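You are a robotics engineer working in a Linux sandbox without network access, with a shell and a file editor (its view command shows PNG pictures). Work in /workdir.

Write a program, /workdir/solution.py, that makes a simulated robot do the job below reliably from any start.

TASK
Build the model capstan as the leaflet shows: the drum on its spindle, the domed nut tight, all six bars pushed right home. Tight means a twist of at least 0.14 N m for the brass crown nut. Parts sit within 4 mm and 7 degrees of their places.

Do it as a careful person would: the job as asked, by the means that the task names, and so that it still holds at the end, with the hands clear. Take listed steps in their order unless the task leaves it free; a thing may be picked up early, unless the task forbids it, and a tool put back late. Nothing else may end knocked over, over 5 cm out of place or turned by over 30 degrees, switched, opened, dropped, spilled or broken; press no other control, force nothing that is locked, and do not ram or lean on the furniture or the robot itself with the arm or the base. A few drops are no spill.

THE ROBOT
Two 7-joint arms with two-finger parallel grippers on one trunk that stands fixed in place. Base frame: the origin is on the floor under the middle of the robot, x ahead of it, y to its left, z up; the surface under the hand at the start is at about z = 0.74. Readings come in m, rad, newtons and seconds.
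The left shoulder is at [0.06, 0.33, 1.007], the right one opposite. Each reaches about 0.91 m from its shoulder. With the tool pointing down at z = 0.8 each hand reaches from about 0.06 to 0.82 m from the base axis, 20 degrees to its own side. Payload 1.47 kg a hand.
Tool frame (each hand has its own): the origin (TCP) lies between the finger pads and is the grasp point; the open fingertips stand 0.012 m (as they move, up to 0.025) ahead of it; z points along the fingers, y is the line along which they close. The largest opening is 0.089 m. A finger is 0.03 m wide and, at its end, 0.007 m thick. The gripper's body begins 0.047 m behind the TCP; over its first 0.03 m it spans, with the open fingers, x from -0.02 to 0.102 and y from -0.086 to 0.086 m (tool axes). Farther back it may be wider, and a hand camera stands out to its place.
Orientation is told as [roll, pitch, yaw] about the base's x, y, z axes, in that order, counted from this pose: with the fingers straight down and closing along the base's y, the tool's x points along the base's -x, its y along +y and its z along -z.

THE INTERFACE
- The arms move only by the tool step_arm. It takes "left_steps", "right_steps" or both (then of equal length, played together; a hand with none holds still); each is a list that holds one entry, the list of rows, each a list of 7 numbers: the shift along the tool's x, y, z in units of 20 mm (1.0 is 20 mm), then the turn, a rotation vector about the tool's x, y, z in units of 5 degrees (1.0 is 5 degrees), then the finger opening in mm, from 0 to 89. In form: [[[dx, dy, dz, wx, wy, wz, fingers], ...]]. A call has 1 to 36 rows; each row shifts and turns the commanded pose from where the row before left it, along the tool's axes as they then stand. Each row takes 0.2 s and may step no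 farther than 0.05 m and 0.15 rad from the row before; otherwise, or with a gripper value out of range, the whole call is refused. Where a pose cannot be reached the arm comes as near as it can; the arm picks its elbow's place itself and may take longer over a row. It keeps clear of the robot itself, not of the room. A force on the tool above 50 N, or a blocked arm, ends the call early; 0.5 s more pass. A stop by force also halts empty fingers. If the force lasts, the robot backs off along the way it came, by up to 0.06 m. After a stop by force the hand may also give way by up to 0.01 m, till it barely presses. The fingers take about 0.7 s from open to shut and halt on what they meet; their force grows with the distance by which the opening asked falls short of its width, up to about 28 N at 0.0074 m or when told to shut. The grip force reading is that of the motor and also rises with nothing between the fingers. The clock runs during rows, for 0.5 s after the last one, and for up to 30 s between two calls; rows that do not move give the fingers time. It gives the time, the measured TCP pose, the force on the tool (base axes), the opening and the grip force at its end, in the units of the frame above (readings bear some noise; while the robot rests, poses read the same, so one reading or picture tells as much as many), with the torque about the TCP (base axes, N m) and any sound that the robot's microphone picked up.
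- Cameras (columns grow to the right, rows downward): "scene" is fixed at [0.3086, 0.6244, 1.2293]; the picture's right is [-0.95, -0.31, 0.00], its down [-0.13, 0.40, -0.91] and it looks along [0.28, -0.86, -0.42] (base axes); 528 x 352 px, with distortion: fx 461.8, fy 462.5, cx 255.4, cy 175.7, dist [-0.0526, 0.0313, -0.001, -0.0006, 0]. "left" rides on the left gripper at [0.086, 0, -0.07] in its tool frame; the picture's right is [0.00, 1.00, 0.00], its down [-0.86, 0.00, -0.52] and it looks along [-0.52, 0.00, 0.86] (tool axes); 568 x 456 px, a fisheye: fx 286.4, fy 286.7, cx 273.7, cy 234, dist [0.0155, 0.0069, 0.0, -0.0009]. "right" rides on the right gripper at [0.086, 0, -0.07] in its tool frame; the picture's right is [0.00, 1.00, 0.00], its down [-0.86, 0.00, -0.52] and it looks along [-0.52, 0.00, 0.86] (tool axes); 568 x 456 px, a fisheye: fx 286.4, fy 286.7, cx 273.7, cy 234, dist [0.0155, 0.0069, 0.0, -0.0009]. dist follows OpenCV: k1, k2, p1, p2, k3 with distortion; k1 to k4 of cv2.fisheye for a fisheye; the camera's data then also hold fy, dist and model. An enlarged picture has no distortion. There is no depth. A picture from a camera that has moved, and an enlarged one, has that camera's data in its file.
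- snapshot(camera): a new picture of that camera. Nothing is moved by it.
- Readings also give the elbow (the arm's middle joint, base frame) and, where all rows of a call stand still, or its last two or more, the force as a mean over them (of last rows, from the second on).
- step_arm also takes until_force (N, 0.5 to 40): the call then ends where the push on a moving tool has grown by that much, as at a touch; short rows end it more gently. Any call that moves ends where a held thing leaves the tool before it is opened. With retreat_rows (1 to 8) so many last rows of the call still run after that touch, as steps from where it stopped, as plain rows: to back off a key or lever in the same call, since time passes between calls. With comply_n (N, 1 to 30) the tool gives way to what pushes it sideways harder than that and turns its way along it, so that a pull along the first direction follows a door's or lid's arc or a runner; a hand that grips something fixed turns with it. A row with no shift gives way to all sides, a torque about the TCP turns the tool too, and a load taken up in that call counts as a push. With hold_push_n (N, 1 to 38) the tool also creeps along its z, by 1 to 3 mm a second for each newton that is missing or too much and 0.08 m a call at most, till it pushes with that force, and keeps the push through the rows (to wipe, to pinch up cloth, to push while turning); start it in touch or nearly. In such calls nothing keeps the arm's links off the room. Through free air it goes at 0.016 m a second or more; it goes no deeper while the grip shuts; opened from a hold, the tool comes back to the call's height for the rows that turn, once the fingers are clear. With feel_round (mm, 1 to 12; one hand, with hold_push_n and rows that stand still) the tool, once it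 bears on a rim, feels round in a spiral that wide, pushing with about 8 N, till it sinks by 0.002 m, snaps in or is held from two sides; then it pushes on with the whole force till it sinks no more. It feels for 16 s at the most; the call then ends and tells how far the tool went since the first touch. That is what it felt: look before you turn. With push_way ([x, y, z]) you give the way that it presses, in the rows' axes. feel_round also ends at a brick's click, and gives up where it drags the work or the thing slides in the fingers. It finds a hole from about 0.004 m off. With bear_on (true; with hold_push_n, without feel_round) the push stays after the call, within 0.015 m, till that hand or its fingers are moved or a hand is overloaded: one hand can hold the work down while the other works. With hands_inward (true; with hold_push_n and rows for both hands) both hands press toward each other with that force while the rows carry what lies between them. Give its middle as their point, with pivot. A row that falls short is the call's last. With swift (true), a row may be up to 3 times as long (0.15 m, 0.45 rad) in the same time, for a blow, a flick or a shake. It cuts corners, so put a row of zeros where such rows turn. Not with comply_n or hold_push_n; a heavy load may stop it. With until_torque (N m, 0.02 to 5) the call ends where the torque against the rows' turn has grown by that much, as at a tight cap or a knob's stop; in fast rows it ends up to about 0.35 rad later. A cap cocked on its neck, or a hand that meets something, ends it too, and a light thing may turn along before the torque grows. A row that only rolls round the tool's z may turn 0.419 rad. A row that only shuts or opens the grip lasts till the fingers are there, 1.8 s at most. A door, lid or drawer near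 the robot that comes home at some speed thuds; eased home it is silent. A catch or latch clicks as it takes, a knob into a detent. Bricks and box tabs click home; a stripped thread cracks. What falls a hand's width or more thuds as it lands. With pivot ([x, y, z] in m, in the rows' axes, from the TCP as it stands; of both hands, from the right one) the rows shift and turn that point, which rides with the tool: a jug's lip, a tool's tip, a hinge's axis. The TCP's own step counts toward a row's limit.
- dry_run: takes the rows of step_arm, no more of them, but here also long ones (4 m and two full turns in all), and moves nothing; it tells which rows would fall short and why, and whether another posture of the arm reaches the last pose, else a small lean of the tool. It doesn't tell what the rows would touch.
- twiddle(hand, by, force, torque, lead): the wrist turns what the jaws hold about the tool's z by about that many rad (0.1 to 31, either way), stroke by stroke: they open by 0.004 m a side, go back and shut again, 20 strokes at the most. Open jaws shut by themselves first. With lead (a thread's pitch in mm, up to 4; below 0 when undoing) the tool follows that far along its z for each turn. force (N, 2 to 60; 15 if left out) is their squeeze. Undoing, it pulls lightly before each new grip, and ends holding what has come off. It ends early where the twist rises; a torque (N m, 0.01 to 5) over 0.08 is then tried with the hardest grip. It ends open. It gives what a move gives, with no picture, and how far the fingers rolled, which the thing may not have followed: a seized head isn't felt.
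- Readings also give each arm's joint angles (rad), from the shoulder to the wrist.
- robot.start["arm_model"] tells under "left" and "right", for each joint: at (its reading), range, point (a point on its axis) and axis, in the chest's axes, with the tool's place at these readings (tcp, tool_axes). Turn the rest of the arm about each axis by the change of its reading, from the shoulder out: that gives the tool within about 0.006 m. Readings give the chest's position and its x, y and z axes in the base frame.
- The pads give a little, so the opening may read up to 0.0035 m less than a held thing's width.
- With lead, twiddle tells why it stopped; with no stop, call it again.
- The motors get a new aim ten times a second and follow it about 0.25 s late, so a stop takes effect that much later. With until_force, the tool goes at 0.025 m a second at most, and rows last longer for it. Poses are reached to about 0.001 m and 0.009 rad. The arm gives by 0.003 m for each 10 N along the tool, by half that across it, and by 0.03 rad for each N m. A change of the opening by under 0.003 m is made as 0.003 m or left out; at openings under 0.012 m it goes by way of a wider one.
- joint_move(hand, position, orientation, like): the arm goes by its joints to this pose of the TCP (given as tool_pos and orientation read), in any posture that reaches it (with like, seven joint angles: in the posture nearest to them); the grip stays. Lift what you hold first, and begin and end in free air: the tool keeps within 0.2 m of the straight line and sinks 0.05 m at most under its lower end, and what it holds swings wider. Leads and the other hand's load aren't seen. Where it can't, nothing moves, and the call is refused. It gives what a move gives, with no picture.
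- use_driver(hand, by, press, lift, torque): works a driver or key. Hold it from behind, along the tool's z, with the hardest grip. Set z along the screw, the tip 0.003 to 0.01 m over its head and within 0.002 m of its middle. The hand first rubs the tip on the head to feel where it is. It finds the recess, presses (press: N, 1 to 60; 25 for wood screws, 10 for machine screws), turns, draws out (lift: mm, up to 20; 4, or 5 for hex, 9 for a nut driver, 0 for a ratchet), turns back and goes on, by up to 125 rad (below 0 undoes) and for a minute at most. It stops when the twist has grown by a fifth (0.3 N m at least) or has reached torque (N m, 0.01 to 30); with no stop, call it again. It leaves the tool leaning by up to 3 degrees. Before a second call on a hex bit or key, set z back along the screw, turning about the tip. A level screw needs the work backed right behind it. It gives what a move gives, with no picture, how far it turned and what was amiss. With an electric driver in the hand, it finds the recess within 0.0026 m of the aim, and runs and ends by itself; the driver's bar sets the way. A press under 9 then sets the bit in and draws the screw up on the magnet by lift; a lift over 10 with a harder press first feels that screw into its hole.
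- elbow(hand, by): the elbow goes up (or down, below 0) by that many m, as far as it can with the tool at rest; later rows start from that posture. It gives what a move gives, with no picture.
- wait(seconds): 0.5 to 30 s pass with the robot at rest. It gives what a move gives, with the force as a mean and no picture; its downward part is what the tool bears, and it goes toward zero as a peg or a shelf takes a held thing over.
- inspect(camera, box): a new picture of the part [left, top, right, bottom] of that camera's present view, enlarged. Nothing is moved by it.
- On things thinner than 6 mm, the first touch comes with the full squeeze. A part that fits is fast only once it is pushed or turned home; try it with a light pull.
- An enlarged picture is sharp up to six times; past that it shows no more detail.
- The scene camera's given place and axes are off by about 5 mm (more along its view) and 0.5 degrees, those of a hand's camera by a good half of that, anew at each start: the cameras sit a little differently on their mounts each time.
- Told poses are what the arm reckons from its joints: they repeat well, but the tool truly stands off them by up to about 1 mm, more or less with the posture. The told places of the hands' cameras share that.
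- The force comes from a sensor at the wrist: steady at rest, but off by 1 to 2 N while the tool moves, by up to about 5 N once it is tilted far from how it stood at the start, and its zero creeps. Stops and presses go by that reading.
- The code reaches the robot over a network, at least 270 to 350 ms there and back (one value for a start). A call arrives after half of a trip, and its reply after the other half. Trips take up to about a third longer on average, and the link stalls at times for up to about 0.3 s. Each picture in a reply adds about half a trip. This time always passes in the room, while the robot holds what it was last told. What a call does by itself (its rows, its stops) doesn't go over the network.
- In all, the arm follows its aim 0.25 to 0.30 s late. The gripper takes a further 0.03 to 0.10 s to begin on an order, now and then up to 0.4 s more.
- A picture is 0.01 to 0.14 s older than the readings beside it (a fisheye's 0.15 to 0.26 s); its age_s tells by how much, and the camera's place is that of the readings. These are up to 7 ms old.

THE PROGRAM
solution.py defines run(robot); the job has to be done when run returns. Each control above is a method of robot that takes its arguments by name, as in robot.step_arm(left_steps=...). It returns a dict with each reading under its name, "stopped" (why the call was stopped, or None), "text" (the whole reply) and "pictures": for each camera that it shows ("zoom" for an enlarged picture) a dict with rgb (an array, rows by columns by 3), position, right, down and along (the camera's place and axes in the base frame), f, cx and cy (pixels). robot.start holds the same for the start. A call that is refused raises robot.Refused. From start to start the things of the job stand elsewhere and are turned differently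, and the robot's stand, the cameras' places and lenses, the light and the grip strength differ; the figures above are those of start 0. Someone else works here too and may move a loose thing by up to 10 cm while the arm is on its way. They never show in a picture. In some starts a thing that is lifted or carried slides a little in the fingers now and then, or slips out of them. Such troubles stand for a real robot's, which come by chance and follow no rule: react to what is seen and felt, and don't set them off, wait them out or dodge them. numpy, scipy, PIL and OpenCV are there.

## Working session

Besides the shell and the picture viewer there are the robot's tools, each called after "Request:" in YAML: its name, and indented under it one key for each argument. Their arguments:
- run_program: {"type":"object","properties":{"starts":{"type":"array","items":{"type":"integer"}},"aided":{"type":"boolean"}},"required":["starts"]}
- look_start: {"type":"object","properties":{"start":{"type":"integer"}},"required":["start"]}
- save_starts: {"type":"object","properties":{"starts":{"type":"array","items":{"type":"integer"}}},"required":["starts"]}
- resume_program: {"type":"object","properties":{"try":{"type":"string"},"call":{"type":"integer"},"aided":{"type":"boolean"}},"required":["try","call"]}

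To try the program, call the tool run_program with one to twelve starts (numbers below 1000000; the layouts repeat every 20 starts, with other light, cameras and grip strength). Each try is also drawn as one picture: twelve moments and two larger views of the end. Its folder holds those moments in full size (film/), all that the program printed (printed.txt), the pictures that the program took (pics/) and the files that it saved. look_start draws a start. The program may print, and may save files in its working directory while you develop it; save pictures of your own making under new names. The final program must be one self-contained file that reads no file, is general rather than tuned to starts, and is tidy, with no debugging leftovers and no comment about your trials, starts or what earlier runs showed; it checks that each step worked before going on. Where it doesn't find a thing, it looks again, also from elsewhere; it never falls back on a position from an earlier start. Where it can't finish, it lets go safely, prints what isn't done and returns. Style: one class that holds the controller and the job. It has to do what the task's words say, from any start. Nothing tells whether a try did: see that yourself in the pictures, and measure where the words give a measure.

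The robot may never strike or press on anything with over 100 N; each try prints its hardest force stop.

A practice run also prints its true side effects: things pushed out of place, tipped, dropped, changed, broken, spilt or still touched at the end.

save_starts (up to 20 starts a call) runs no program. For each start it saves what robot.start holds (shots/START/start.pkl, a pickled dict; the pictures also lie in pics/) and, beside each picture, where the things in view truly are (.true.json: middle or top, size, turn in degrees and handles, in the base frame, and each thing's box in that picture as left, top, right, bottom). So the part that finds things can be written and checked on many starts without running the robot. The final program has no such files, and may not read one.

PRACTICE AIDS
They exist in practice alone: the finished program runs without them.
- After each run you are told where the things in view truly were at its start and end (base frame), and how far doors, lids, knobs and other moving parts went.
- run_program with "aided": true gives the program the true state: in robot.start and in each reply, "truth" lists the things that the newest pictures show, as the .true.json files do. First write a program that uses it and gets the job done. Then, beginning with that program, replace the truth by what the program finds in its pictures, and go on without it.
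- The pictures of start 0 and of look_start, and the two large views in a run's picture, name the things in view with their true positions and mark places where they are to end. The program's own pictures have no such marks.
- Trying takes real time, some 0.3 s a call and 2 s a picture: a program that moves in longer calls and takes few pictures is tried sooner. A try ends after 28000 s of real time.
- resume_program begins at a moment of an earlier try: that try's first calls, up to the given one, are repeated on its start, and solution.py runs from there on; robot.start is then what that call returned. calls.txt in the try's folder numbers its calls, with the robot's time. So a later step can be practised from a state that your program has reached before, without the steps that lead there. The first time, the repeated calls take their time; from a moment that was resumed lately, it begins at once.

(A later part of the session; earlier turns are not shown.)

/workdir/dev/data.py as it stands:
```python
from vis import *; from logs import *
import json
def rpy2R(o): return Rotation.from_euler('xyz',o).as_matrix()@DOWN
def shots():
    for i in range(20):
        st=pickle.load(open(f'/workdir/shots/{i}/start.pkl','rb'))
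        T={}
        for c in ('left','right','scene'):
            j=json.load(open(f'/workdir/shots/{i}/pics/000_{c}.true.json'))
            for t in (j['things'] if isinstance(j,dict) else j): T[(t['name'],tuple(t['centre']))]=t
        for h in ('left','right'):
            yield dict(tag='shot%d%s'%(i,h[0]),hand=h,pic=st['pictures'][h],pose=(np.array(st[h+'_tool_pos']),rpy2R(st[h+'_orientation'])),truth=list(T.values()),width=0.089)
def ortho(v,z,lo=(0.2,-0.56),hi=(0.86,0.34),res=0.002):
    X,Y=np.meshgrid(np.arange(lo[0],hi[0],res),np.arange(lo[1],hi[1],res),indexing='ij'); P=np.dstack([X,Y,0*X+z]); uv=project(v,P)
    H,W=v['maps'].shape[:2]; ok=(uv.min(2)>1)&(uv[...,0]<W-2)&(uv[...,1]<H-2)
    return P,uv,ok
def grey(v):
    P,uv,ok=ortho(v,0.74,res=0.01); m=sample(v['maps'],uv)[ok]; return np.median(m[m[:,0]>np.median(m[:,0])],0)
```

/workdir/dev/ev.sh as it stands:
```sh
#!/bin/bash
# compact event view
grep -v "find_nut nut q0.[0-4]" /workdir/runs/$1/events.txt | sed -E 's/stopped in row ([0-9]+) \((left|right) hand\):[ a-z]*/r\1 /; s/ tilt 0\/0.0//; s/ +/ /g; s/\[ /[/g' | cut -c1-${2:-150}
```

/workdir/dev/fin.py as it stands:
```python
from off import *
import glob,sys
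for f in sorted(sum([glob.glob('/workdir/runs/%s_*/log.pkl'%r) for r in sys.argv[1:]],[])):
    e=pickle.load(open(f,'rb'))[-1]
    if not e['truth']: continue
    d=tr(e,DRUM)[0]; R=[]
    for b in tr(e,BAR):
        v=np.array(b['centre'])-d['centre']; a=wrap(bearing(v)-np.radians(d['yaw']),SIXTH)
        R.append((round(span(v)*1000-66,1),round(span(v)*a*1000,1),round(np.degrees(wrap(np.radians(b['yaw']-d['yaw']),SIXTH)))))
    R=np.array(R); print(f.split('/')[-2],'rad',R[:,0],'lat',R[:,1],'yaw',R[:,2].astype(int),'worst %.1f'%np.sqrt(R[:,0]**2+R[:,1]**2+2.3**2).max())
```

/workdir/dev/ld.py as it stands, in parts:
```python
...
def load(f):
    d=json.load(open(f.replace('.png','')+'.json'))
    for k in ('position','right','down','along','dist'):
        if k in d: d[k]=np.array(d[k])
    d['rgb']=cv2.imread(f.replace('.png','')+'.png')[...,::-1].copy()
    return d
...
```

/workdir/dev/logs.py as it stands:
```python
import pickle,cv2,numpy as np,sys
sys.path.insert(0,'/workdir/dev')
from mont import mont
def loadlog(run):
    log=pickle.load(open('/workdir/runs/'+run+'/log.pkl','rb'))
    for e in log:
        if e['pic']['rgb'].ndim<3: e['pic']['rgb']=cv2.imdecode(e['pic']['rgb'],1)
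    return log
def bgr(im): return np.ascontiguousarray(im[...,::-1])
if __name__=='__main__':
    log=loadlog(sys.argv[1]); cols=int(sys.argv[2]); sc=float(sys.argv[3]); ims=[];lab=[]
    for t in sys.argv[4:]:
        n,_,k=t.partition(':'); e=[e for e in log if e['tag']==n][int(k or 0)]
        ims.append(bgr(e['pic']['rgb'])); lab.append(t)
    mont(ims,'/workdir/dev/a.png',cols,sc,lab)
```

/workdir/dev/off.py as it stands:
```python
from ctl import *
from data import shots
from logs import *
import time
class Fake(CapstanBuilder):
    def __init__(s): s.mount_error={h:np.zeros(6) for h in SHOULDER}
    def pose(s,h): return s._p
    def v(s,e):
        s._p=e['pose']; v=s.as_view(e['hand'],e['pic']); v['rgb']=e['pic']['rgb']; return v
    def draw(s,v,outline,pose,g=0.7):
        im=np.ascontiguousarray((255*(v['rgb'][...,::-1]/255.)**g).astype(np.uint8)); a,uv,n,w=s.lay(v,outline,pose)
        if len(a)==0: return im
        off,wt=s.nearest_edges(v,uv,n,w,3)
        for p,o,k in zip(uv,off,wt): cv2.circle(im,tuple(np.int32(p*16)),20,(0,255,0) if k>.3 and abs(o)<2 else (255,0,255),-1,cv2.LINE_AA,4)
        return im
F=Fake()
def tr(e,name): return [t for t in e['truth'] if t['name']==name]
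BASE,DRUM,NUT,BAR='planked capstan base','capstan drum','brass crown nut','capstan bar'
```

Request:
run_program:
  starts: [120,121,122,123,124,126,127,129,133,134,136,139]
  aided: true

```text
start 120: the program ran to its end; ended at 904 s after 363 calls; force stops 0; side effects: none; picture: runs/020_start120/film.png
truly, at the start (base frame, m): planked capstan base middle [0.51, -0.052, 0.798], turned -93.0 degrees; capstan drum middle [0.552, 0.104, 0.778], turned -97.0 degrees; capstan bar middle [0.554, -0.316, 0.757], turned -77.0 degrees; capstan bar middle [0.595, -0.308, 0.757], turned -82.0 degrees; capstan bar middle [0.636, -0.3, 0.757], turned -78.0 degrees; capstan bar middle [0.677, -0.292, 0.757], turned -76.0 degrees; capstan bar middle [0.719, -0.284, 0.757], turned -81.0 degrees; capstan bar middle [0.76, -0.276, 0.757], turned -79.0 degrees; brass crown nut middle [0.504, -0.181, 0.748], turned 45.0 degrees; safety goggles middle [0.15, -0.7, 0.987], turned -180.0 degrees; bar rest middle [0.657, -0.296, 0.746], turned -79.0 degrees; orange funnel middle [0.508, 0.26, 0.761], turned -90.0 degrees; brass thumb nut middle [0.573, 0.26, 0.748], turned 90.0 degrees
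truly, at the end (base frame, m): planked capstan base middle [0.511, -0.051, 0.798], turned -93.0 degrees; capstan drum middle [0.512, -0.051, 0.807], turned -90.0 degrees; capstan bar middle [0.569, -0.018, 0.83], turned 30.0 degrees; capstan bar middle [0.511, 0.015, 0.83], turned 91.0 degrees; capstan bar middle [0.513, -0.117, 0.83], turned -89.0 degrees; capstan bar middle [0.57, -0.083, 0.83], turned -29.0 degrees; capstan bar middle [0.454, -0.019, 0.83], turned 152.0 degrees; capstan bar middle [0.455, -0.085, 0.83], turned -149.0 degrees; brass crown nut middle [0.511, -0.051, 0.854], turned 58.0 degrees; towing winch middle [0.441, 0.335, 0.753], turned -96.0 degrees; bar rest middle [0.657, -0.296, 0.746], turned -79.0 degrees; orange funnel middle [0.508, 0.26, 0.761], turned -90.0 degrees; green tugboat deck middle [0.411, 0.562, 0.754], turned -90.0 degrees; ballast bar middle [0.553, 0.335, 0.748], turned -87.0 degrees; brass thumb nut middle [0.573, 0.26, 0.748], turned 90.0 degrees; blue rudder servo middle [0.608, 0.335, 0.754], turned -80.0 degrees
drum on the spindle: the part slipped out of the fingers
six bars home: the part slipped out of the fingers
the capstan is built

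start 121: the program ran to its end; ended at 848 s after 329 calls; force stops 0; side effects: none; picture: runs/020_start121/film.png
truly, at the start (base frame, m): planked capstan base middle [0.679, -0.045, 0.798], turned -93.0 degrees; capstan drum middle [0.663, 0.158, 0.778], turned 46.0 degrees; capstan bar middle [0.493, -0.256, 0.757], turned -87.0 degrees; capstan bar middle [0.535, -0.256, 0.757], turned -92.0 degrees; capstan bar middle [0.577, -0.255, 0.757], turned -88.0 degrees; capstan bar middle [0.619, -0.254, 0.757], turned -86.0 degrees; capstan bar middle [0.661, -0.254, 0.757], turned -91.0 degrees; capstan bar middle [0.703, -0.253, 0.757], turned -89.0 degrees; brass crown nut middle [0.487, -0.093, 0.748], turned 43.0 degrees; bar rest middle [0.598, -0.255, 0.746], turned -89.0 degrees; orange funnel middle [0.558, 0.31, 0.761], turned -90.0 degrees; brass thumb nut middle [0.623, 0.31, 0.748], turned 90.0 degrees
truly, at the end (base frame, m): planked capstan base middle [0.681, -0.045, 0.798], turned -93.0 degrees; capstan drum middle [0.681, -0.045, 0.807], turned 89.0 degrees; capstan bar middle [0.683, 0.021, 0.83], turned 89.0 degrees; capstan bar middle [0.739, -0.013, 0.83], turned 29.0 degrees; capstan bar middle [0.738, -0.079, 0.83], turned -31.0 degrees; capstan bar middle [0.625, -0.011, 0.83], turned 149.0 degrees; capstan bar middle [0.623, -0.076, 0.83], turned -152.0 degrees; capstan bar middle [0.68, -0.111, 0.83], turned -91.0 degrees; brass crown nut middle [0.681, -0.045, 0.854], turned 38.0 degrees; bar rest middle [0.598, -0.255, 0.746], turned -89.0 degrees; towing winch middle [0.491, 0.385, 0.753], turned -96.0 degrees; orange funnel middle [0.558, 0.31, 0.761], turned -90.0 degrees; ballast bar middle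 [0.603, 0.385, 0.748], turned -87.0 degrees; green tugboat deck middle [0.461, 0.612, 0.754], turned -90.0 degrees; brass thumb nut middle [0.623, 0.31, 0.748], turned 90.0 degrees; blue rudder servo middle [0.658, 0.385, 0.754], turned -80.0 degrees
the capstan is built

start 122: the program ran to its end; ended at 887 s after 357 calls; force stops 0; side effects: none; picture: runs/020_start122/film.png
truly, at the start (base frame, m): planked capstan base middle [0.64, -0.025, 0.798], turned -141.0 degrees; capstan drum middle [0.672, 0.155, 0.778], turned -60.0 degrees; capstan bar middle [0.52, -0.299, 0.757], turned -73.0 degrees; capstan bar middle [0.561, -0.288, 0.757], turned -78.0 degrees; capstan bar middle [0.601, -0.277, 0.757], turned -74.0 degrees; capstan bar middle [0.642, -0.265, 0.757], turned -72.0 degrees; capstan bar middle [0.682, -0.254, 0.757], turned -77.0 degrees; capstan bar middle [0.723, -0.243, 0.757], turned -75.0 degrees; brass crown nut middle [0.474, 0.059, 0.748], turned 148.0 degrees; safety goggles middle [0.2, -0.65, 0.987], turned 180.0 degrees; bar rest middle [0.621, -0.271, 0.746], turned -75.0 degrees; orange funnel middle [0.558, 0.31, 0.761], turned -90.0 degrees
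truly, at the end (base frame, m): planked capstan base middle [0.64, -0.025, 0.798], turned -141.0 degrees; capstan drum middle [0.641, -0.025, 0.807], turned -18.0 degrees; capstan bar middle [0.704, -0.045, 0.83], turned -18.0 degrees; capstan bar middle [0.69, 0.02, 0.83], turned 43.0 degrees; capstan bar middle [0.578, -0.005, 0.83], turned 162.0 degrees; capstan bar middle [0.627, 0.04, 0.83], turned 102.0 degrees; capstan bar middle [0.592, -0.07, 0.83], turned -137.0 degrees; capstan bar middle [0.656, -0.09, 0.83], turned -77.0 degrees; brass crown nut middle [0.64, -0.025, 0.854], turned 133.0 degrees; bar rest middle [0.622, -0.271, 0.746], turned -75.0 degrees; orange funnel middle [0.558, 0.31, 0.761], turned -90.0 degrees; brass thumb nut middle [0.623, 0.31, 0.748], turned 90.0 degrees; blue rudder servo middle [0.658, 0.385, 0.754], turned -80.0 degrees; brass thumb nut middle [0.685, 0.31, 0.748], turned 90.0 degrees
the capstan is built

start 123: the program ran to its end; ended at 1165 s after 531 calls; force stops 0; side effects: none; picture: runs/020_start123/film.png
truly, at the start (base frame, m): planked capstan base middle [0.547, -0.03, 0.798], turned -23.0 degrees; capstan drum middle [0.468, 0.185, 0.778], turned 47.0 degrees; capstan bar middle [0.403, -0.21, 0.757], turned -108.0 degrees; capstan bar middle [0.442, -0.225, 0.757], turned -113.0 degrees; capstan bar middle [0.481, -0.24, 0.757], turned -109.0 degrees; capstan bar middle [0.521, -0.254, 0.757], turned -107.0 degrees; capstan bar middle [0.56, -0.269, 0.757], turned -112.0 degrees; capstan bar middle [0.6, -0.283, 0.757], turned -110.0 degrees; brass crown nut middle [0.385, -0.082, 0.748], turned 138.0 degrees; bar rest middle [0.501, -0.247, 0.746], turned -110.0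 degrees; safety goggles middle [0.15, -0.65, 0.987], turned -180.0 degrees
truly, at the end (base frame, m): planked capstan base middle [0.549, -0.03, 0.798], turned -23.0 degrees; capstan drum middle [0.549, -0.03, 0.807], turned 96.0 degrees; capstan bar middle [0.601, 0.011, 0.83], turned 38.0 degrees; capstan bar middle [0.61, -0.056, 0.83], turned -22.0 degrees; capstan bar middle [0.487, -0.005, 0.83], turned 159.0 degrees; capstan bar middle [0.539, 0.036, 0.83], turned 99.0 degrees; capstan bar middle [0.556, -0.095, 0.83], turned -83.0 degrees; capstan bar middle [0.496, -0.07, 0.83], turned -142.0 degrees; brass crown nut middle [0.549, -0.03, 0.854], turned 134.0 degrees; bar rest middle [0.501, -0.247, 0.746], turned -110.0 degrees; towing winch middle [0.441, 0.385, 0.753], turned -96.0 degrees; orange funnel middle [0.508, 0.31, 0.761], turned -90.0 degrees; ballast bar middle [0.553, 0.385, 0.748], turned -87.0 degrees; brass thumb nut middle [0.573, 0.31, 0.748], turned 90.0 degrees; green tugboat deck middle [0.411, 0.612, 0.754], turned -90.0 degrees; blue rudder servo middle [0.608, 0.385, 0.754], turned -80.0 degrees
six bars home: the base cannot be made out
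six bars home: the base cannot be made out
six bars home: the base cannot be made out
six bars home: the base cannot be made out
dev limit

start 124: the program ran to its end; ended at 873 s after 349 calls; force stops 0; side effects: none; picture: runs/020_start124/film.png
truly, at the start (base frame, m): planked capstan base middle [0.645, -0.122, 0.798], turned 80.0 degrees; capstan drum middle [0.661, 0.088, 0.778], turned -113.0 degrees; capstan bar middle [0.453, -0.395, 0.757], turned -62.0 degrees; capstan bar middle [0.491, -0.377, 0.757], turned -67.0 degrees; capstan bar middle [0.529, -0.359, 0.757], turned -63.0 degrees; capstan bar middle [0.567, -0.341, 0.757], turned -61.0 degrees; capstan bar middle [0.604, -0.322, 0.757], turned -66.0 degrees; capstan bar middle [0.642, -0.304, 0.757], turned -64.0 degrees; brass crown nut middle [0.435, -0.154, 0.748], turned 35.0 degrees; bar rest middle [0.548, -0.35, 0.746], turned -64.0 degrees; orange funnel middle [0.558, 0.21, 0.761], turned -90.0 degrees; brass thumb nut middle [0.623, 0.21, 0.748], turned 90.0 degrees; safety goggles middle [0.2, -0.75, 0.987], turned -180.0 degrees; brass thumb nut middle [0.685, 0.21, 0.748], turned 90.0 degrees; towing winch middle [0.491, 0.285, 0.753], turned -96.0 degrees; ballast bar middle [0.553, 0.285, 0.748], turned -93.0 degrees
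truly, at the end (base frame, m): planked capstan base middle [0.645, -0.121, 0.798], turned 80.0 degrees; capstan drum middle [0.645, -0.121, 0.807], turned -35.0 degrees; capstan bar middle [0.637, -0.187, 0.83], turned -98.0 degrees; capstan bar middle [0.585, -0.149, 0.83], turned -155.0 degrees; capstan bar middle [0.7, -0.159, 0.83], turned -34.0 degrees; capstan bar middle [0.705, -0.094, 0.83], turned 25.0 degrees; capstan bar middle [0.651, -0.055, 0.83], turned 85.0 degrees; capstan bar middle [0.592, -0.082, 0.83], turned 143.0 degrees; brass crown nut middle [0.645, -0.121, 0.854], turned 35.0 degrees; bar rest middle [0.548, -0.35, 0.746], turned -64.0 degrees; towing winch middle [0.491, 0.285, 0.753], turned -96.0 degrees; green tugboat deck middle [0.461, 0.512, 0.754], turned -90.0 degrees; orange funnel middle [0.558, 0.21, 0.761], turned -90.0 degrees; ballast bar middle [0.603, 0.285, 0.748], turned -87.0 degrees; open tugboat hull middle [0.618, 0.512, 0.788], turned -90.0 degrees; brass thumb nut middle [0.623, 0.21, 0.748], turned 90.0 degrees
the capstan is built

start 126: the program ran to its end; ended at 940 s after 396 calls; force stops 0; side effects: none; picture: runs/020_start126/film.png
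truly, at the start (base frame, m): planked capstan base middle [0.631, -0.075, 0.798], turned -63.0 degrees; capstan drum middle [0.577, 0.109, 0.778], turned -55.0 degrees; capstan bar middle [0.442, -0.271, 0.757], turned -112.0 degrees; capstan bar middle [0.48, -0.288, 0.757], turned -117.0 degrees; capstan bar middle [0.518, -0.305, 0.757], turned -113.0 degrees; capstan bar middle [0.557, -0.323, 0.757], turned -111.0 degrees; capstan bar middle [0.595, -0.34, 0.757], turned -116.0 degrees; capstan bar middle [0.633, -0.357, 0.757], turned -114.0 degrees; brass crown nut middle [0.445, -0.098, 0.748], turned -147.0 degrees; orange funnel middle [0.558, 0.26, 0.761], turned -90.0 degrees; brass thumb nut middle [0.623, 0.26, 0.748], turned 90.0 degrees; towing winch middle [0.491, 0.335, 0.753], turned -96.0 degrees; bar rest middle [0.538, -0.314, 0.746], turned -114.0 degrees; safety goggles middle [0.2, -0.7, 0.987], turned -180.0 degrees; ballast bar middle [0.553, 0.335, 0.748], turned -93.0 degrees; brass thumb nut middle [0.685, 0.26, 0.748], turned 90.0 degrees
truly, at the end (base frame, m): planked capstan base middle [0.628, -0.075, 0.798], turned -63.0 degrees; capstan drum middle [0.629, -0.075, 0.807], turned -1.0 degrees; capstan bar middle [0.695, -0.076, 0.83], turned 0.0 degrees; capstan bar middle [0.662, -0.018, 0.83], turned 60.0 degrees; capstan bar middle [0.662, -0.133, 0.83], turned -60.0 degrees; capstan bar middle [0.563, -0.073, 0.83], turned 178.0 degrees; capstan bar middle [0.597, -0.017, 0.83], turned 119.0 degrees; capstan bar middle [0.594, -0.132, 0.83], turned -121.0 degrees; brass crown nut middle [0.628, -0.075, 0.854], turned -153.0 degrees; bar rest middle [0.538, -0.314, 0.746], turned -114.0 degrees; orange funnel middle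 [0.558, 0.26, 0.761], turned -90.0 degrees; brass thumb nut middle [0.623, 0.26, 0.748], turned 90.0 degrees; blue rudder servo middle [0.658, 0.335, 0.754], turned -80.0 degrees; brass thumb nut middle [0.685, 0.26, 0.748], turned 90.0 degrees
the capstan is built

start 127: the program ran to its end; ended at 1275 s after 553 calls; force stops 0; side effects: none; picture: runs/020_start127/film.png
truly, at the start (base frame, m): planked capstan base middle [0.58, -0.008, 0.798], turned -144.0 degrees; capstan drum middle [0.52, 0.163, 0.778], turned -89.0 degrees; capstan bar middle [0.467, -0.265, 0.757], turned -73.0 degrees; capstan bar middle [0.508, -0.254, 0.757], turned -78.0 degrees; capstan bar middle [0.548, -0.244, 0.757], turned -74.0 degrees; capstan bar middle [0.589, -0.233, 0.757], turned -72.0 degrees; capstan bar middle [0.629, -0.222, 0.757], turned -77.0 degrees; capstan bar middle [0.67, -0.212, 0.757], turned -75.0 degrees; brass crown nut middle [0.42, -0.035, 0.748], turned 82.0 degrees; bar rest middle [0.568, -0.238, 0.746], turned -75.0 degrees; orange funnel middle [0.508, 0.31, 0.761], turned -90.0 degrees; safety goggles middle [0.15, -0.65, 0.987], turned 180.0 degrees; brass thumb nut middle [0.573, 0.31, 0.748], turned 90.0 degrees
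truly, at the end (base frame, m): planked capstan base middle [0.577, -0.008, 0.798], turned -144.0 degrees; capstan drum middle [0.577, -0.007, 0.807], turned -28.0 degrees; capstan bar middle [0.635, -0.039, 0.83], turned -29.0 degrees; capstan bar middle [0.516, 0.024, 0.83], turned 154.0 degrees; capstan bar middle [0.634, 0.026, 0.83], turned 29.0 degrees; capstan bar middle [0.575, 0.059, 0.83], turned 91.0 degrees; capstan bar middle [0.52, -0.043, 0.83], turned -147.0 degrees; capstan bar middle [0.58, -0.073, 0.83], turned -86.0 degrees; brass crown nut middle [0.577, -0.008, 0.854], turned 28.0 degrees; bar rest middle [0.568, -0.238, 0.746], turned -75.0 degrees; towing winch middle [0.441, 0.385, 0.753], turned -96.0 degrees; orange funnel middle [0.508, 0.31, 0.761], turned -90.0 degrees; ballast bar middle [0.503, 0.385, 0.748], turned -93.0 degrees; ballast bar middle [0.553, 0.385, 0.748], turned -87.0 degrees; brass thumb nut middle [0.573, 0.31, 0.748], turned 90.0 degrees; blue rudder servo middle [0.608, 0.385, 0.754], turned -80.0 degrees
not done: six bars home

start 129: the program ran to its end; ended at 167 s after 123 calls; force stops 0; side effects: none; picture: runs/020_start129/film.png
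truly, at the start (base frame, m): planked capstan base middle [0.709, -0.016, 0.798], turned -12.0 degrees; capstan drum middle [0.723, 0.191, 0.778], turned -93.0 degrees; capstan bar middle [0.548, -0.258, 0.757], turned -81.0 degrees; capstan bar middle [0.589, -0.253, 0.757], turned -86.0 degrees; capstan bar middle [0.631, -0.248, 0.757], turned -82.0 degrees; capstan bar middle [0.673, -0.243, 0.757], turned -80.0 degrees; capstan bar middle [0.714, -0.238, 0.757], turned -85.0 degrees; capstan bar middle [0.756, -0.233, 0.757], turned -83.0 degrees; brass crown nut middle [0.564, -0.054, 0.748], turned 58.0 degrees; orange funnel middle [0.608, 0.31, 0.761], turned -90.0 degrees; safety goggles middle [0.25, -0.65, 0.987], turned -180.0 degrees; towing winch middle [0.541, 0.385, 0.753], turned -96.0 degrees; bar rest middle [0.652, -0.246, 0.746], turned -83.0 degrees; brass thumb nut middle [0.673, 0.31, 0.748], turned 90.0 degrees; ballast bar middle [0.603, 0.385, 0.748], turned -93.0 degrees; ballast bar middle [0.653, 0.385, 0.748], turned -87.0 degrees
truly, at the end (base frame, m): planked capstan base middle [0.709, -0.016, 0.798], turned -12.0 degrees; capstan drum middle [0.709, -0.016, 0.807], turned -110.0 degrees; capstan bar middle [0.548, -0.258, 0.757], turned -81.0 degrees; capstan bar middle [0.589, -0.253, 0.757], turned -86.0 degrees; capstan bar middle [0.631, -0.248, 0.757], turned -82.0 degrees; capstan bar middle [0.673, -0.243, 0.757], turned -80.0 degrees; capstan bar middle [0.714, -0.238, 0.757], turned -85.0 degrees; capstan bar middle [0.756, -0.233, 0.757], turned -83.0 degrees; brass crown nut middle [0.564, -0.054, 0.748], turned 58.0 degrees; bar rest middle [0.652, -0.246, 0.746], turned -83.0 degrees; capstan leaflet middle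 [0.972, 0.064, 0.873], turned -90.0 degrees; towing winch middle [0.541, 0.385, 0.753], turned -96.0 degrees; orange funnel middle [0.608, 0.31, 0.761], turned -90.0 degrees; ballast bar middle [0.603, 0.385, 0.748], turned -93.0 degrees; brass thumb nut middle [0.673, 0.31, 0.748], turned 90.0 degrees; brass thumb nut middle [0.735, 0.31, 0.748], turned 90.0 degrees
nut tight: the base cannot be made out
nut tight: the base cannot be made out
nut tight: the base cannot be made out
nut tight: the base cannot be made out
dev limit

start 133: the program ran to its end; ended at 166 s after 123 calls; force stops 0; side effects: none; picture: runs/020_start133/film.png
truly, at the start (base frame, m): planked capstan base middle [0.704, -0.005, 0.798], turned -164.0 degrees; capstan drum middle [0.643, 0.183, 0.778], turned -135.0 degrees; capstan bar middle [0.575, -0.191, 0.757], turned -94.0 degrees; capstan bar middle [0.617, -0.195, 0.757], turned -99.0 degrees; capstan bar middle [0.659, -0.199, 0.757], turned -95.0 degrees; capstan bar middle [0.701, -0.204, 0.757], turned -93.0 degrees; capstan bar middle [0.743, -0.208, 0.757], turned -98.0 degrees; capstan bar middle [0.784, -0.212, 0.757], turned -96.0 degrees; brass crown nut middle [0.493, -0.099, 0.748], turned -130.0 degrees; safety goggles middle [0.25, -0.65, 0.987], turned -180.0 degrees; bar rest middle [0.68, -0.202, 0.746], turned -96.0 degrees; orange funnel middle [0.608, 0.31, 0.761], turned -90.0 degrees; brass thumb nut middle [0.673, 0.31, 0.748], turned 90.0 degrees; towing winch middle [0.541, 0.385, 0.753], turned -96.0 degrees; ballast bar middle [0.603, 0.385, 0.748], turned -93.0 degrees
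truly, at the end (base frame, m): planked capstan base middle [0.703, -0.005, 0.798], turned -164.0 degrees; capstan drum middle [0.703, -0.005, 0.807], turned -148.0 degrees; capstan bar middle [0.575, -0.191, 0.757], turned -94.0 degrees; capstan bar middle [0.617, -0.195, 0.757], turned -99.0 degrees; capstan bar middle [0.659, -0.199, 0.757], turned -95.0 degrees; capstan bar middle [0.701, -0.204, 0.757], turned -93.0 degrees; capstan bar middle [0.743, -0.208, 0.757], turned -98.0 degrees; capstan bar middle [0.784, -0.212, 0.757], turned -96.0 degrees; brass crown nut middle [0.493, -0.099, 0.748], turned -130.0 degrees; bar rest middle [0.68, -0.202, 0.746], turned -96.0 degrees; capstan leaflet middle [0.939, -0.048, 0.873], turned -93.0 degrees; towing winch middle [0.541, 0.385, 0.753], turned -96.0 degrees; orange funnel middle [0.608, 0.31, 0.761], turned -90.0 degrees; brass thumb nut middle [0.673, 0.31, 0.748], turned 90.0 degrees; ballast bar middle [0.603, 0.385, 0.748], turned -93.0 degrees; brass thumb nut middle [0.735, 0.31, 0.748], turned 90.0 degrees
nut tight: the base cannot be made out
nut tight: the base cannot be made out
nut tight: the base cannot be made out
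nut tight: the base cannot be made out
dev limit

start 134: the program ran to its end; ended at 808 s after 321 calls; force stops 0; side effects: none; picture: runs/020_start134/film.png
truly, at the start (base frame, m): planked capstan base middle [0.538, -0.11, 0.798], turned -91.0 degrees; capstan drum middle [0.574, 0.031, 0.778], turned 90.0 degrees; capstan bar middle [0.395, -0.297, 0.757], turned -97.0 degrees; capstan bar middle [0.437, -0.304, 0.757], turned -102.0 degrees; capstan bar middle [0.478, -0.311, 0.757], turned -98.0 degrees; capstan bar middle [0.52, -0.318, 0.757], turned -96.0 degrees; capstan bar middle [0.561, -0.324, 0.757], turned -101.0 degrees; capstan bar middle [0.603, -0.331, 0.757], turned -99.0 degrees; brass crown nut middle [0.389, -0.093, 0.748], turned -134.0 degrees; safety goggles middle [0.1, -0.7, 0.987], turned -180.0 degrees; capstan leaflet middle [0.745, 0.064, 0.873], turned -90.0 degrees; bar rest middle [0.499, -0.314, 0.746], turned -99.0 degrees; orange funnel middle [0.458, 0.26, 0.761], turned -90.0 degrees; brass thumb nut middle [0.523, 0.26, 0.748], turned 90.0 degrees; brass thumb nut middle [0.585, 0.26, 0.748], turned 90.0 degrees
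truly, at the end (base frame, m): planked capstan base middle [0.538, -0.11, 0.798], turned -91.0 degrees; capstan drum middle [0.538, -0.11, 0.807], turned 153.0 degrees; capstan bar middle [0.534, -0.044, 0.83], turned 93.0 degrees; capstan bar middle [0.594, -0.075, 0.83], turned 32.0 degrees; capstan bar middle [0.597, -0.14, 0.83], turned -26.0 degrees; capstan bar middle [0.542, -0.177, 0.83], turned -87.0 degrees; capstan bar middle [0.478, -0.081, 0.83], turned 154.0 degrees; capstan bar middle [0.482, -0.146, 0.83], turned -147.0 degrees; brass crown nut middle [0.538, -0.11, 0.854], turned 147.0 degrees; towing winch middle [0.391, 0.335, 0.753], turned -96.0 degrees; bar rest middle [0.499, -0.314, 0.746], turned -99.0 degrees; ballast bar middle [0.453, 0.335, 0.748], turned -93.0 degrees; orange funnel middle [0.458, 0.26, 0.761], turned -90.0 degrees; ballast bar middle [0.503, 0.335, 0.748], turned -87.0 degrees; green tugboat deck middle [0.361, 0.562, 0.754], turned -90.0 degrees; brass thumb nut middle [0.523, 0.26, 0.748], turned 90.0 degrees
the capstan is built

start 136: the program ran to its end; ended at 794 s after 303 calls; force stops 0; side effects: none; picture: runs/020_start136/film.png
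truly, at the start (base frame, m): planked capstan base middle [0.636, -0.114, 0.798], turned -12.0 degrees; capstan drum middle [0.563, 0.105, 0.778], turned -126.0 degrees; capstan bar middle [0.354, -0.315, 0.757], turned -88.0 degrees; capstan bar middle [0.396, -0.315, 0.757], turned -93.0 degrees; capstan bar middle [0.438, -0.315, 0.757], turned -89.0 degrees; capstan bar middle [0.48, -0.315, 0.757], turned -87.0 degrees; capstan bar middle [0.522, -0.315, 0.757], turned -92.0 degrees; capstan bar middle [0.564, -0.314, 0.757], turned -90.0 degrees; brass crown nut middle [0.414, 0.048, 0.748], turned -123.0 degrees; bar rest middle [0.459, -0.315, 0.746], turned -90.0 degrees; orange funnel middle [0.508, 0.21, 0.761], turned -90.0 degrees; brass thumb nut middle [0.573, 0.21, 0.748], turned 90.0 degrees; brass thumb nut middle [0.635, 0.21, 0.748], turned 90.0 degrees; towing winch middle [0.441, 0.285, 0.753], turned -96.0 degrees; ballast bar middle [0.503, 0.285, 0.748], turned -93.0 degrees; ballast bar middle [0.553, 0.285, 0.748], turned -87.0 degrees
truly, at the end (base frame, m): planked capstan base middle [0.635, -0.114, 0.798], turned -12.0 degrees; capstan drum middle [0.635, -0.114, 0.807], turned -131.0 degrees; capstan bar middle [0.68, -0.065, 0.83], turned 47.0 degrees; capstan bar middle [0.613, -0.051, 0.83], turned 110.0 degrees; capstan bar middle [0.7, -0.126, 0.83], turned -11.0 degrees; capstan bar middle [0.57, -0.101, 0.83], turned 169.0 degrees; capstan bar middle [0.657, -0.176, 0.83], turned -70.0 degrees; capstan bar middle [0.592, -0.164, 0.83], turned -131.0 degrees; brass crown nut middle [0.635, -0.114, 0.854], turned -149.0 degrees; capstan leaflet middle [0.875, -0.152, 0.873], turned -93.0 degrees; ballast bar middle [0.503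, 0.285, 0.748], turned -93.0 degrees; orange funnel middle [0.508, 0.21, 0.761], turned -90.0 degrees; brass thumb nut middle [0.635, 0.21, 0.748], turned 90.0 degrees; brass thumb nut middle [0.573, 0.21, 0.748], turned 90.0 degrees; ballast bar middle [0.553, 0.285, 0.748], turned -87.0 degrees; open tugboat hull middle [0.568, 0.512, 0.788], turned -90.0 degrees
six bars home: the right hand did not get where it was sent
six bars home: the right hand did not get where it was sent
six bars home: the right hand did not get where it was sent
six bars home: the right hand did not get where it was sent
dev limit

start 139: the program ran to its end; ended at 185 s after 126 calls; force stops 0; side effects: none; picture: runs/020_start139/film.png
truly, at the start (base frame, m): planked capstan base middle [0.74, -0.016, 0.798], turned 106.0 degrees; capstan drum middle [0.573, 0.15, 0.778], turned -87.0 degrees; capstan bar middle [0.574, -0.287, 0.757], turned -69.0 degrees; capstan bar middle [0.614, -0.273, 0.757], turned -74.0 degrees; capstan bar middle [0.654, -0.259, 0.757], turned -70.0 degrees; capstan bar middle [0.693, -0.245, 0.757], turned -68.0 degrees; capstan bar middle [0.733, -0.232, 0.757], turned -73.0 degrees; capstan bar middle [0.772, -0.218, 0.757], turned -71.0 degrees; brass crown nut middle [0.449, 0.03, 0.748], turned -154.0 degrees; bar rest middle [0.673, -0.252, 0.746], turned -71.0 degrees; orange funnel middle [0.608, 0.31, 0.761], turned -90.0 degrees; brass thumb nut middle [0.673, 0.31, 0.748], turned 90.0 degrees; towing winch middle [0.541, 0.385, 0.753], turned -96.0 degrees; ballast bar middle [0.603, 0.385, 0.748], turned -93.0 degrees; brass thumb nut middle [0.735, 0.31, 0.748], turned 90.0 degrees; ballast bar middle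 [0.653, 0.385, 0.748], turned -87.0 degrees
truly, at the end (base frame, m): planked capstan base middle [0.739, -0.015, 0.798], turned 106.0 degrees; capstan drum middle [0.739, -0.015, 0.807], turned -95.0 degrees; capstan bar middle [0.574, -0.287, 0.757], turned -69.0 degrees; capstan bar middle [0.614, -0.273, 0.757], turned -74.0 degrees; capstan bar middle [0.654, -0.259, 0.757], turned -70.0 degrees; capstan bar middle [0.693, -0.245, 0.757], turned -68.0 degrees; capstan bar middle [0.733, -0.232, 0.757], turned -73.0 degrees; capstan bar middle [0.772, -0.218, 0.757], turned -71.0 degrees; brass crown nut middle [0.449, 0.03, 0.748], turned -154.0 degrees; capstan leaflet middle [0.986, -0.033, 0.873], turned -90.0 degrees; bar rest middle [0.673, -0.252, 0.746], turned -71.0 degrees; towing winch middle [0.541, 0.385, 0.753], turned -96.0 degrees; orange funnel middle [0.608, 0.31, 0.761], turned -90.0 degrees; ballast bar middle [0.603, 0.385, 0.748], turned -93.0 degrees; brass thumb nut middle [0.735, 0.31, 0.748], turned 90.0 degrees; brass thumb nut middle [0.673, 0.31, 0.748], turned 90.0 degrees
nut tight: the base cannot be made out
nut tight: the base cannot be made out
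nut tight: the base cannot be made out
nut tight: the base cannot be made out
dev limit
```

```bash
cd /workdir/dev; ./ev.sh 020_start129 | sed -n 10,26p; echo; ./ev.sh 020_start123 | grep -A8 -m1 -B8 "PROBLEM"; echo; ./ev.sh 020_start136 | grep -E "BARS|PROBLEM|pushed" | tail -22;  echo; ./ev.sh 020_start127 | grep -E "BARS|PROBLEM" | tail -24; python fin.py 020
```

```text
 59.0 > touch r35 [0.71, -0.0157, 0.8357] [-0.2, 0.3, 0.3]
 63.0 #14 find_base capstan q0.72 [0.7109 -0.0158 0.7684] err [-1.3 0.1 1.5] 
 63.0 #15 drum_is_seated capstan q0.66 [0.7107 -0.0158 0.7685] err [-1.2 0.1 1.3] 
 76.9 #16 sight_base capstan q0.47 [0.7093 -0.0169 0.769 ] err [1. -0.2 0. ] 
 80.9 #17 sight_base capstan q0.36 [0.7098 -0.0165 0.769 ] err [-0.1 -0.9 0. ] 
 80.9 #19 find_base capstan q0.92 [0.7121 -0.0131 0.762 ] err [-2.8 -0.7 7.6] 
 84.5 #20 sight_base capstan q0.37 [0.7097 -0.0161 0.769 ] err [-0.4 -0.7 0.1] 
 84.5 #22 find_base capstan q0.91 [0.7121 -0.0131 0.7623] err [-2.8 -0.6 7.4] 
 88.0 #23 sight_base capstan q0.39 [0.7098 -0.0162 0.769 ] err [-0.4 -0.8 0.1] 
 88.0 #25 find_base capstan q0.91 [0.7121 -0.013 0.7623] err [-2.8 -0.6 7.4] 
 91.5 #26 sight_base capstan q0.38 [0.7098 -0.0161 0.769 ] err [-0.4 -0.7 0.1] 
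 91.5 #28 find_base capstan q0.91 [0.7121 -0.013 0.7623] err [-2.8 -0.6 7.4] 
 95.0 #29 sight_base capstan q0.38 [0.7097 -0.0161 0.769 ] err [-0.3 -0.7 0.1] 
 95.0 #31 find_base capstan q0.91 [0.7121 -0.0131 0.7623] err [-2.8 -0.6 7.4] 
 95.0 PROBLEM the base cannot be made out ['mount_nut', 'draw_near', 'sight_base']
 100.2 #32 sight_base capstan q0.46 [0.7094 -0.0167 0.769 ] err [0.7 -0.3 0. ] 
 104.2 #33 sight_base capstan q0.36 [0.7099 -0.0163 0.769 ] err [-0.3 -0.9 0.1] 

 817.5 #104 find_base disc q0.20 [0.5207 -0.1408 0.7698] err [68.9 88.9 20.7] 
 825.1 #106 find_base capstan q0.71 [0.5486 -0.028 0.7709] err [-2. 0.4 -1.9] 
 831.1 #107 sight_base top q0.44 [0.5486 -0.0284 0.769 ] err [-1.4 -0.6 -0.5] 
 831.1 #109 find_base capstan q0.21 [0.5343 -0.0251 0.7687] err [-12.2 8.9 -3.4] 
 831.1 #109 find_base disc q0.20 [0.55 -0.0228 0.7696] err [-4.8 -5. -2.1] 
 831.1 #110 find_base capstan q0.06 [0.5204 -0.1399 0.7679] err [67.8 88.4 22. ] 
 831.1 #110 find_base disc q0.20 [0.5206 -0.1408 0.7697] err [69.2 88.7 20.5] 
 838.6 #112 find_base capstan q0.72 [0.5485 -0.0278 0.7707] err [-2.2 0.5 -1.7] 
 838.6 PROBLEM the base cannot be made out ['mount_bars', 'survey_bars', 'survey_bars', 'sight_base']
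 844.8 #113 sight_base top q0.39 [0.5483 -0.0284 0.769 ] err [-1.6 -0.4 -0.5] 
 844.8 #115 find_base capstan q0.25 [0.5307 -0.0275 0.7668] err [-12.8 13.3 -1.7] 
 844.8 #115 find_base disc q0.17 [0.5495 -0.0228 0.7691] err [-5.2 -4.6 -1.7] 
 844.8 #116 find_base capstan q0.07 [0.5197 -0.1409 0.7669] err [69. 88.8 22.5] 
 844.8 #116 find_base disc q0.20 [0.5199 -0.1407 0.7697] err [69.8 88.5 19.8] 
 852.4 #118 find_base capstan q0.72 [0.5486 -0.0283 0.7709] err [-1.7 0.4 -1.8] 
 858.5 #119 sight_base top q0.41 [0.5486 -0.0286 0.769 ] err [-1.2 -0.5 -0.4] 
 858.5 #121 find_base capstan q0.10 [0.5303 -0.0236 0.7688] err [-15.5 11.4 -4.6] 

 423.7 BARS [(20, 0.7)] planks 169 derr 0.3 perr 1.0
 473.7 pushed 1.3
 482.6 BARS [(20, 0.6), (-40, 2.5)] planks 169 derr 0.6 perr 1.0
 533.2 pushed 1.0
 542.3 BARS [(22, 2.6), (-98, 2.7), (-38, 0.5)] planks 169 derr 0.4 perr 1.0
 592.7 pushed 1.3
 602.3 BARS [(18, 1.7), (-162, 2.9), (-102, 1.2), (-42, 1.8)] planks 169 derr -0.4 perr 1.0
 651.3 pushed 1.6
 660.3 BARS [(19, 0.7), (139, 4.1), (-161, 1.7), (-101, 1.8), (-41, 1.3)] planks 169 derr -0.8 perr 1.0
 711.3 pushed 1.5
 720.1 BARS [(29, 0.6), (89, 2.8), (149, 1.6), (-151, 3.0), (-91, 0.2), (-31, 0.9)] planks 169 derr 0.8 perr 1.0
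 736.6 pushed 0.7
 744.5 BARS [(29, 0.4), (89, 1.0), (149, 2.1), (-151, 2.3), (-91, 0.7), (-31, 0.2)] planks 169 derr 0.3 perr 1.0
 762.0 pushed 0.5
 770.8 BARS [(28, 0.6), (88, 1.0), (148, 1.2), (-152, 2.2), (-92, 0.8), (-32, 0.2)] planks 169 derr -0.1 perr 1.0
 774.3 PROBLEM the right hand did not get where it was sent ['mount_bars', 'grip_mounted_bar', 'travel', 'go', 'follow']
 777.0 BARS [(28, 0.6), (88, 1.0), (148, 1.3), (-152, 2.3), (-92, 0.7), (-32, 0.2)] planks 169 derr 0.0 perr 1.0
 780.9 PROBLEM the right hand did not get where it was sent ['mount_bars', 'grip_mounted_bar', 'travel', 'go', 'follow']
 783.8 BARS [(28, 0.5), (88, 0.9), (148, 1.4), (-152, 2.4), (-92, 0.6), (-32, 0.2)] planks 169 derr 0.2 perr 1.0
 787.6 PROBLEM the right hand did not get where it was sent ['mount_bars', 'grip_mounted_bar', 'travel', 'go', 'follow']
 790.5 BARS [(28, 0.4), (88, 0.9), (148, 1.3), (-152, 2.3), (-92, 0.6), (-32, 0.2)] planks 169 derr 0.1 perr 1.0
 794.2 PROBLEM the right hand did not get where it was sent ['mount_bars', 'grip_mounted_bar', 'travel', 'go', 'follow']

 580.1 BARS [(20, 1.2), (-160, 2.9), (-100, 2.7), (-40, 3.0)] planks 36 derr -0.5 perr -0.2
 640.8 BARS [(19, 1.2), (139, 1.1), (-161, 1.3), (-101, 1.0), (-41, 0.7)] planks 36 derr 1.4 perr -0.2
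 701.0 BARS [(4, 2.2), (64, 1.5), (124, 2.2), (-176, 2.1), (-116, 1.7), (-56, 1.6)] planks 36 derr 0.9 perr -0.2
 728.9 BARS [(3, 1.0), (63, 1.0), (123, 3.3), (-177, 3.1), (-117, 2.7), (-57, 2.7)] planks 36 derr -0.3 perr -0.2
 752.4 BARS [(2, 0.8), (62, 1.0), (122, 1.1), (-178, 3.7), (-118, 3.1), (-58, 3.1)] planks 36 derr -1.2 perr -0.2
 778.5 BARS [(3, 1.0), (63, 1.0), (123, 1.2), (-177, 2.4), (-117, 2.4), (-57, 2.4)] planks 36 derr 0.4 perr -0.2
 801.9 BARS [(6, 1.0), (66, 2.2), (126, 1.7), (-174, 1.3), (-114, 3.4), (-54, 0.8)] planks 36 derr 0.5 perr -0.2
 825.8 BARS [(3, 1.4), (63, 3.7), (123, 1.9), (-177, 1.4), (-117, 3.1), (-57, 0.7)] planks 36 derr 0.3 perr -0.2
 845.8 BARS [(1, 2.4), (61, 2.6), (121, 1.2), (-179, 1.5), (-119, 3.7), (-59, 2.0)] planks 36 derr -0.2 perr -0.2
 869.0 BARS [(5, 2.5), (65, 2.3), (125, 1.9), (-175, 2.5), (-115, 4.2), (-55, 1.4)] planks 36 derr 0.7 perr -0.2
 891.7 BARS [(8, 2.7), (68, 2.6), (128, 1.9), (-172, 1.8), (-112, 3.3), (-52, 1.8)] planks 36 derr 0.6 perr -0.2
 919.3 BARS [(8, 1.4), (68, 2.4), (128, 1.9), (-172, 1.9), (-112, 3.4), (-52, 1.8)] planks 36 derr 0.9 perr -0.2
 942.9 BARS [(9, 1.4), (69, 2.5), (129, 1.8), (-171, 1.3), (-111, 1.1), (-51, 2.0)] planks 36 derr 0.1 perr -0.2
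 976.5 BARS [(3, 2.2), (63, 1.8), (123, 3.3), (-177, 3.9), (-117, 3.4), (-57, 2.0)] planks 36 derr 1.8 perr -0.2
1003.5 BARS [(0, 3.8), (60, 2.3), (120, 1.9), (180, 2.4), (-120, 1.6), (-60, 2.8)] planks 36 derr -0.3 perr -0.2
1028.5 BARS [(0, 0.8), (60, 1.2), (120, 2.6), (180, 3.2), (-120, 2.9), (-60, 1.8)] planks 36 derr 0.6 perr -0.2
1051.8 BARS [(0, 0.9), (60, 1.8), (120, 1.0), (180, 2.5), (-120, 2.0), (-60, 2.2)] planks 36 derr 0.6 perr -0.2
1075.6 BARS [(-1, 1.1), (59, 0.6), (119, 0.9), (179, 2.3), (-121, 1.9), (-61, 2.3)] planks 36 derr 0.2 perr -0.2
1108.3 BARS [(2, 0.7), (62, 1.9), (122, 1.2), (-178, 2.8), (-118, 2.3), (-58, 1.8)] planks 36 derr 0.3 perr -0.2
1128.3 BARS [(-1, 3.0), (59, 3.6), (119, 1.1), (179, 3.3), (-121, 2.0), (-61, 3.6)] planks 36 derr -0.9 perr -0.2
1161.8 BARS [(1, 3.7), (61, 3.3), (121, 1.5), (-179, 3.0), (-119, 2.2), (-59, 3.9)] planks 36 derr -1.3 perr -0.2
1188.8 BARS [(-2, 3.4), (58, 1.3), (118, 2.0), (178, 3.2), (-122, 1.1), (-62, 2.3)] planks 36 derr -0.0 perr -0.2
1221.7 BARS [(3, 2.9), (63, 1.2), (123, 2.7), (-177, 4.2), (-117, 2.4), (-57, 1.6)] planks 36 derr 0.1 perr -0.2
1249.3 BARS [(1, 2.0), (61, 2.0), (121, 2.0), (-179, 3.3), (-119, 1.4), (-59, 2.4)] planks 36 derr -0.5 perr -0.2
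020_start120 rad [-0.1  0.   0.   0.2  0.2  0.4] lat [0.1 1.  1.  1.3 1.3 0.9] yaw [0 1 1 1 2 1] worst 2.6
020_start121 rad [ 0.   0.2  0.4 -0.5 -0.2  0. ] lat [-0.8 -0.1  0.2 -0.3 -1.   0.2] yaw [ 0  0  0  0 -1  0] worst 2.5
020_start122 rad [0.1 0.5 0.1 0.5 0.5 0.7] lat [0.4 0.7 0.4 0.2 0.7 1.2] yaw [0 1 0 0 1 1] worst 2.7
020_start123 rad [ 0.2  0.3  0.9  0.8 -0.6  0.4] lat [2.6 1.1 2.4 3.  0.2 1.2] yaw [2 2 3 3 1 2] worst 3.9
020_start124 rad [ 0.5  0.2  0.9 -0.2  0.3 -0.2] lat [-2.2  0.   0.4 -0.9 -0.2 -1.5] yaw [-3  0  1  0  0 -2] worst 3.2
020_start126 rad [ 0.  -0.1  0.7  0.   0.2  0.9] lat [ 0.2  1.1  0.7 -0.8 -0.1 -0.6] yaw [ 1  1  1 -1  0  0] worst 2.6
020_start127 rad [0.6 1.5 0.  0.1 0.9 0.2] lat [-2.   0.7 -2.3 -0.6  0.7  0.4] yaw [-1  1 -3 -1  1  1] worst 3.3
020_start129 rad [224.7 199.6 178.8 163.8 156.1 156. ] lat [ -69.2  -31.8    6.1   44.1   82.5 -107.6] yaw [ 29  24  28 -30  25  27] worst 235.1
020_start133 rad [159.8 142.6 132.9 133.  140.9 156.3] lat [ 92.5 -95.9 -51.3  -8.9  33.   75.1] yaw [ -6 -11  -7  -5 -10  -8] worst 184.7
020_start134 rad [0.1 0.  0.2 1.1 0.6 0.6] lat [ 0.5 -1.1  0.1  0.5  1.4 -0.3] yaw [ 0 -1  1  0  1  0] worst 2.8
020_start136 rad [ 0.5  0.7  0.1  0.3 -0.2 -0.1] lat [-1.8  0.3  0.6 -0.4  0.6  0.4] yaw [-2  1  0  0  1  0] worst 3.0
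020_start139 rad [252.1 220.7 192.4 168.6 151.1 139.7] lat [-145.7 -104.3  -64.1  -25.8   12.9   51.1] yaw [26 21 25 27 22 24] worst 291.2
```

```bash
cd /workdir/dev; cat off.py | head -50; diff <(sed -n '/def draw_near/,/def place_nut/p' ../runs/019_start1/solution.py) <(sed -n '/def draw_near/,/def place_nut/p' ctl.py); ./ev.sh 020_start133 | grep -A6 drum_is_seated | tail -6;  ./ev.sh 020_start139 | grep -A6 drum_is_seated | tail -6; for r in 018_start9 018_start13 019_start19; do ./ev.sh $r | grep -A3 drum_is_seated | tail -3; done; python - <<'E'
from off import *
L=pickle.load(open('/workdir/runs/020_start120/log.pkl','rb'))
print(tr(L[-1],DRUM)[0]); print(tr(L[-1],BAR)[0])
E
```

```text
from ctl import *
from data import shots
from logs import *
import time
class Fake(CapstanBuilder):
    def __init__(s): s.mount_error={h:np.zeros(6) for h in SHOULDER}
    def pose(s,h): return s._p
    def v(s,e):
        s._p=e['pose']; v=s.as_view(e['hand'],e['pic']); v['rgb']=e['pic']['rgb']; return v
    def draw(s,v,outline,pose,g=0.7):
        im=np.ascontiguousarray((255*(v['rgb'][...,::-1]/255.)**g).astype(np.uint8)); a,uv,n,w=s.lay(v,outline,pose)
        if len(a)==0: return im
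        off,wt=s.nearest_edges(v,uv,n,w,3)
        for p,o,k in zip(uv,off,wt): cv2.circle(im,tuple(np.int32(p*16)),20,(0,255,0) if k>.3 and abs(o)<2 else (255,0,255),-1,cv2.LINE_AA,4)
        return im
F=Fake()
def tr(e,name): return [t for t in e['truth'] if t['name']==name]
BASE,DRUM,NUT,BAR='planked capstan base','capstan drum','brass crown nut','capstan bar'
4c4
<             return
---
>             return False
17a18
>         return True
34c35
<         return pose[0][2] if share > 0.3 else None
---
>         return pose[0][2] if share > 0.16 else None
44c45,46
<         self.draw_near(height is not None)
---
>         if self.draw_near(height is not None):
>             return False
 73.4 #16 sight_base capstan q0.46 [0.7027 -0.0105 0.769 ] err [5.5 0.8 0. ] 
 77.5 #17 sight_base capstan q0.35 [0.7007 -0.0096 0.769 ] err [4.9 -1. -0.9] 
 77.5 #19 find_base capstan q0.95 [0.7035 -0.0052 0.76 ] err [1.5 -0.5 8.9] 
 81.1 #20 sight_base capstan q0.34 [0.7007 -0.0097 0.769 ] err [5.1 -1. -1. ] 
 81.1 #22 find_base capstan q0.95 [0.7036 -0.0053 0.7597] err [1.7 -0.7 9.2] 
 84.8 #23 sight_base capstan q0.33 [0.7008 -0.0098 0.769 ] err [5.1 -1.2 -1. ] 
 90.1 #16 sight_base capstan q0.48 [0.7387 -0.0156 0.769 ] err [0.6 0.3 0. ] 
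 94.4 #17 sight_base capstan q0.33 [0.7404 -0.0165 0.769 ] err [0.2 -2. -0.1] 
 94.4 #19 find_base capstan q0.92 [0.7435 -0.0127 0.7627] err [-2.4 -2. 7.5] 
 98.1 #20 sight_base capstan q0.30 [0.7408 -0.016 0.769 ] err [-0.3 -2. 0.1] 
 98.1 #22 find_base capstan q0.91 [0.7437 -0.0123 0.7631] err [-2.7 -2. 7.3] 
 101.8 #23 sight_base capstan q0.31 [0.7409 -0.0161 0.769 ] err [-0.3 -2.1 0.2] 
 76.2 #16 sight_base capstan q0.86 [0.7088 -0.0164 0.7689] err [1.4 0.3 0.1] 
 80.2 #17 sight_base capstan q0.89 [0.7083 -0.0169 0.7687] err [2. -0.7 -0.1] 
 107.6 #20 calibrate capstan q0.85 [0.6929 -0.0232 0.769 ] err [1.6 0.4 0. ] [-1. 0.7 -0.5 -0.7 1.2 -0. ]
 114.4 #22 sight_base capstan q0.64 [0.7007 0.0027 0.7688] err [-1.8 0.1 0.2] 
 118.4 #23 sight_base capstan q0.53 [0.7006 0.0025 0.7688] err [-0.9 1.2 0.3] 
 146.2 #26 calibrate capstan q0.82 [0.6849 -0.0053 0.769 ] err [-0.6 0.4 -0. ] [0.3 0.1 -2.5 0. 2.7 0. ]
 107.5 #25 sight_base capstan q0.91 [0.7428 -0.0176 0.7688] err [1.8 -2.7 0.2] 
 111.7 #26 sight_base capstan q0.87 [0.7411 -0.0182 0.7686] err [1.1 -2.3 0.1] 
 141.2 #29 calibrate capstan q0.78 [0.6999 -0.0359 0.769 ] err [-0.6 -0.7 0. ] [-2.5 1.3 -0.5 -0.7 1.4 -0. ]
{'name': 'capstan drum', 'centre': [0.512, -0.051, 0.807], 'size': [0.058, 0.058, 0.076], 'yaw': -90.0, 'tilt': 0, 'foot_top_z': [0.769, 0.845]}
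{'name': 'capstan bar', 'centre': [0.569, -0.018, 0.83], 'size': [0.11, 0.01, 0.01], 'yaw': 30.0, 'tilt': 3, 'foot_top_z': [0.823, 0.838]}
```

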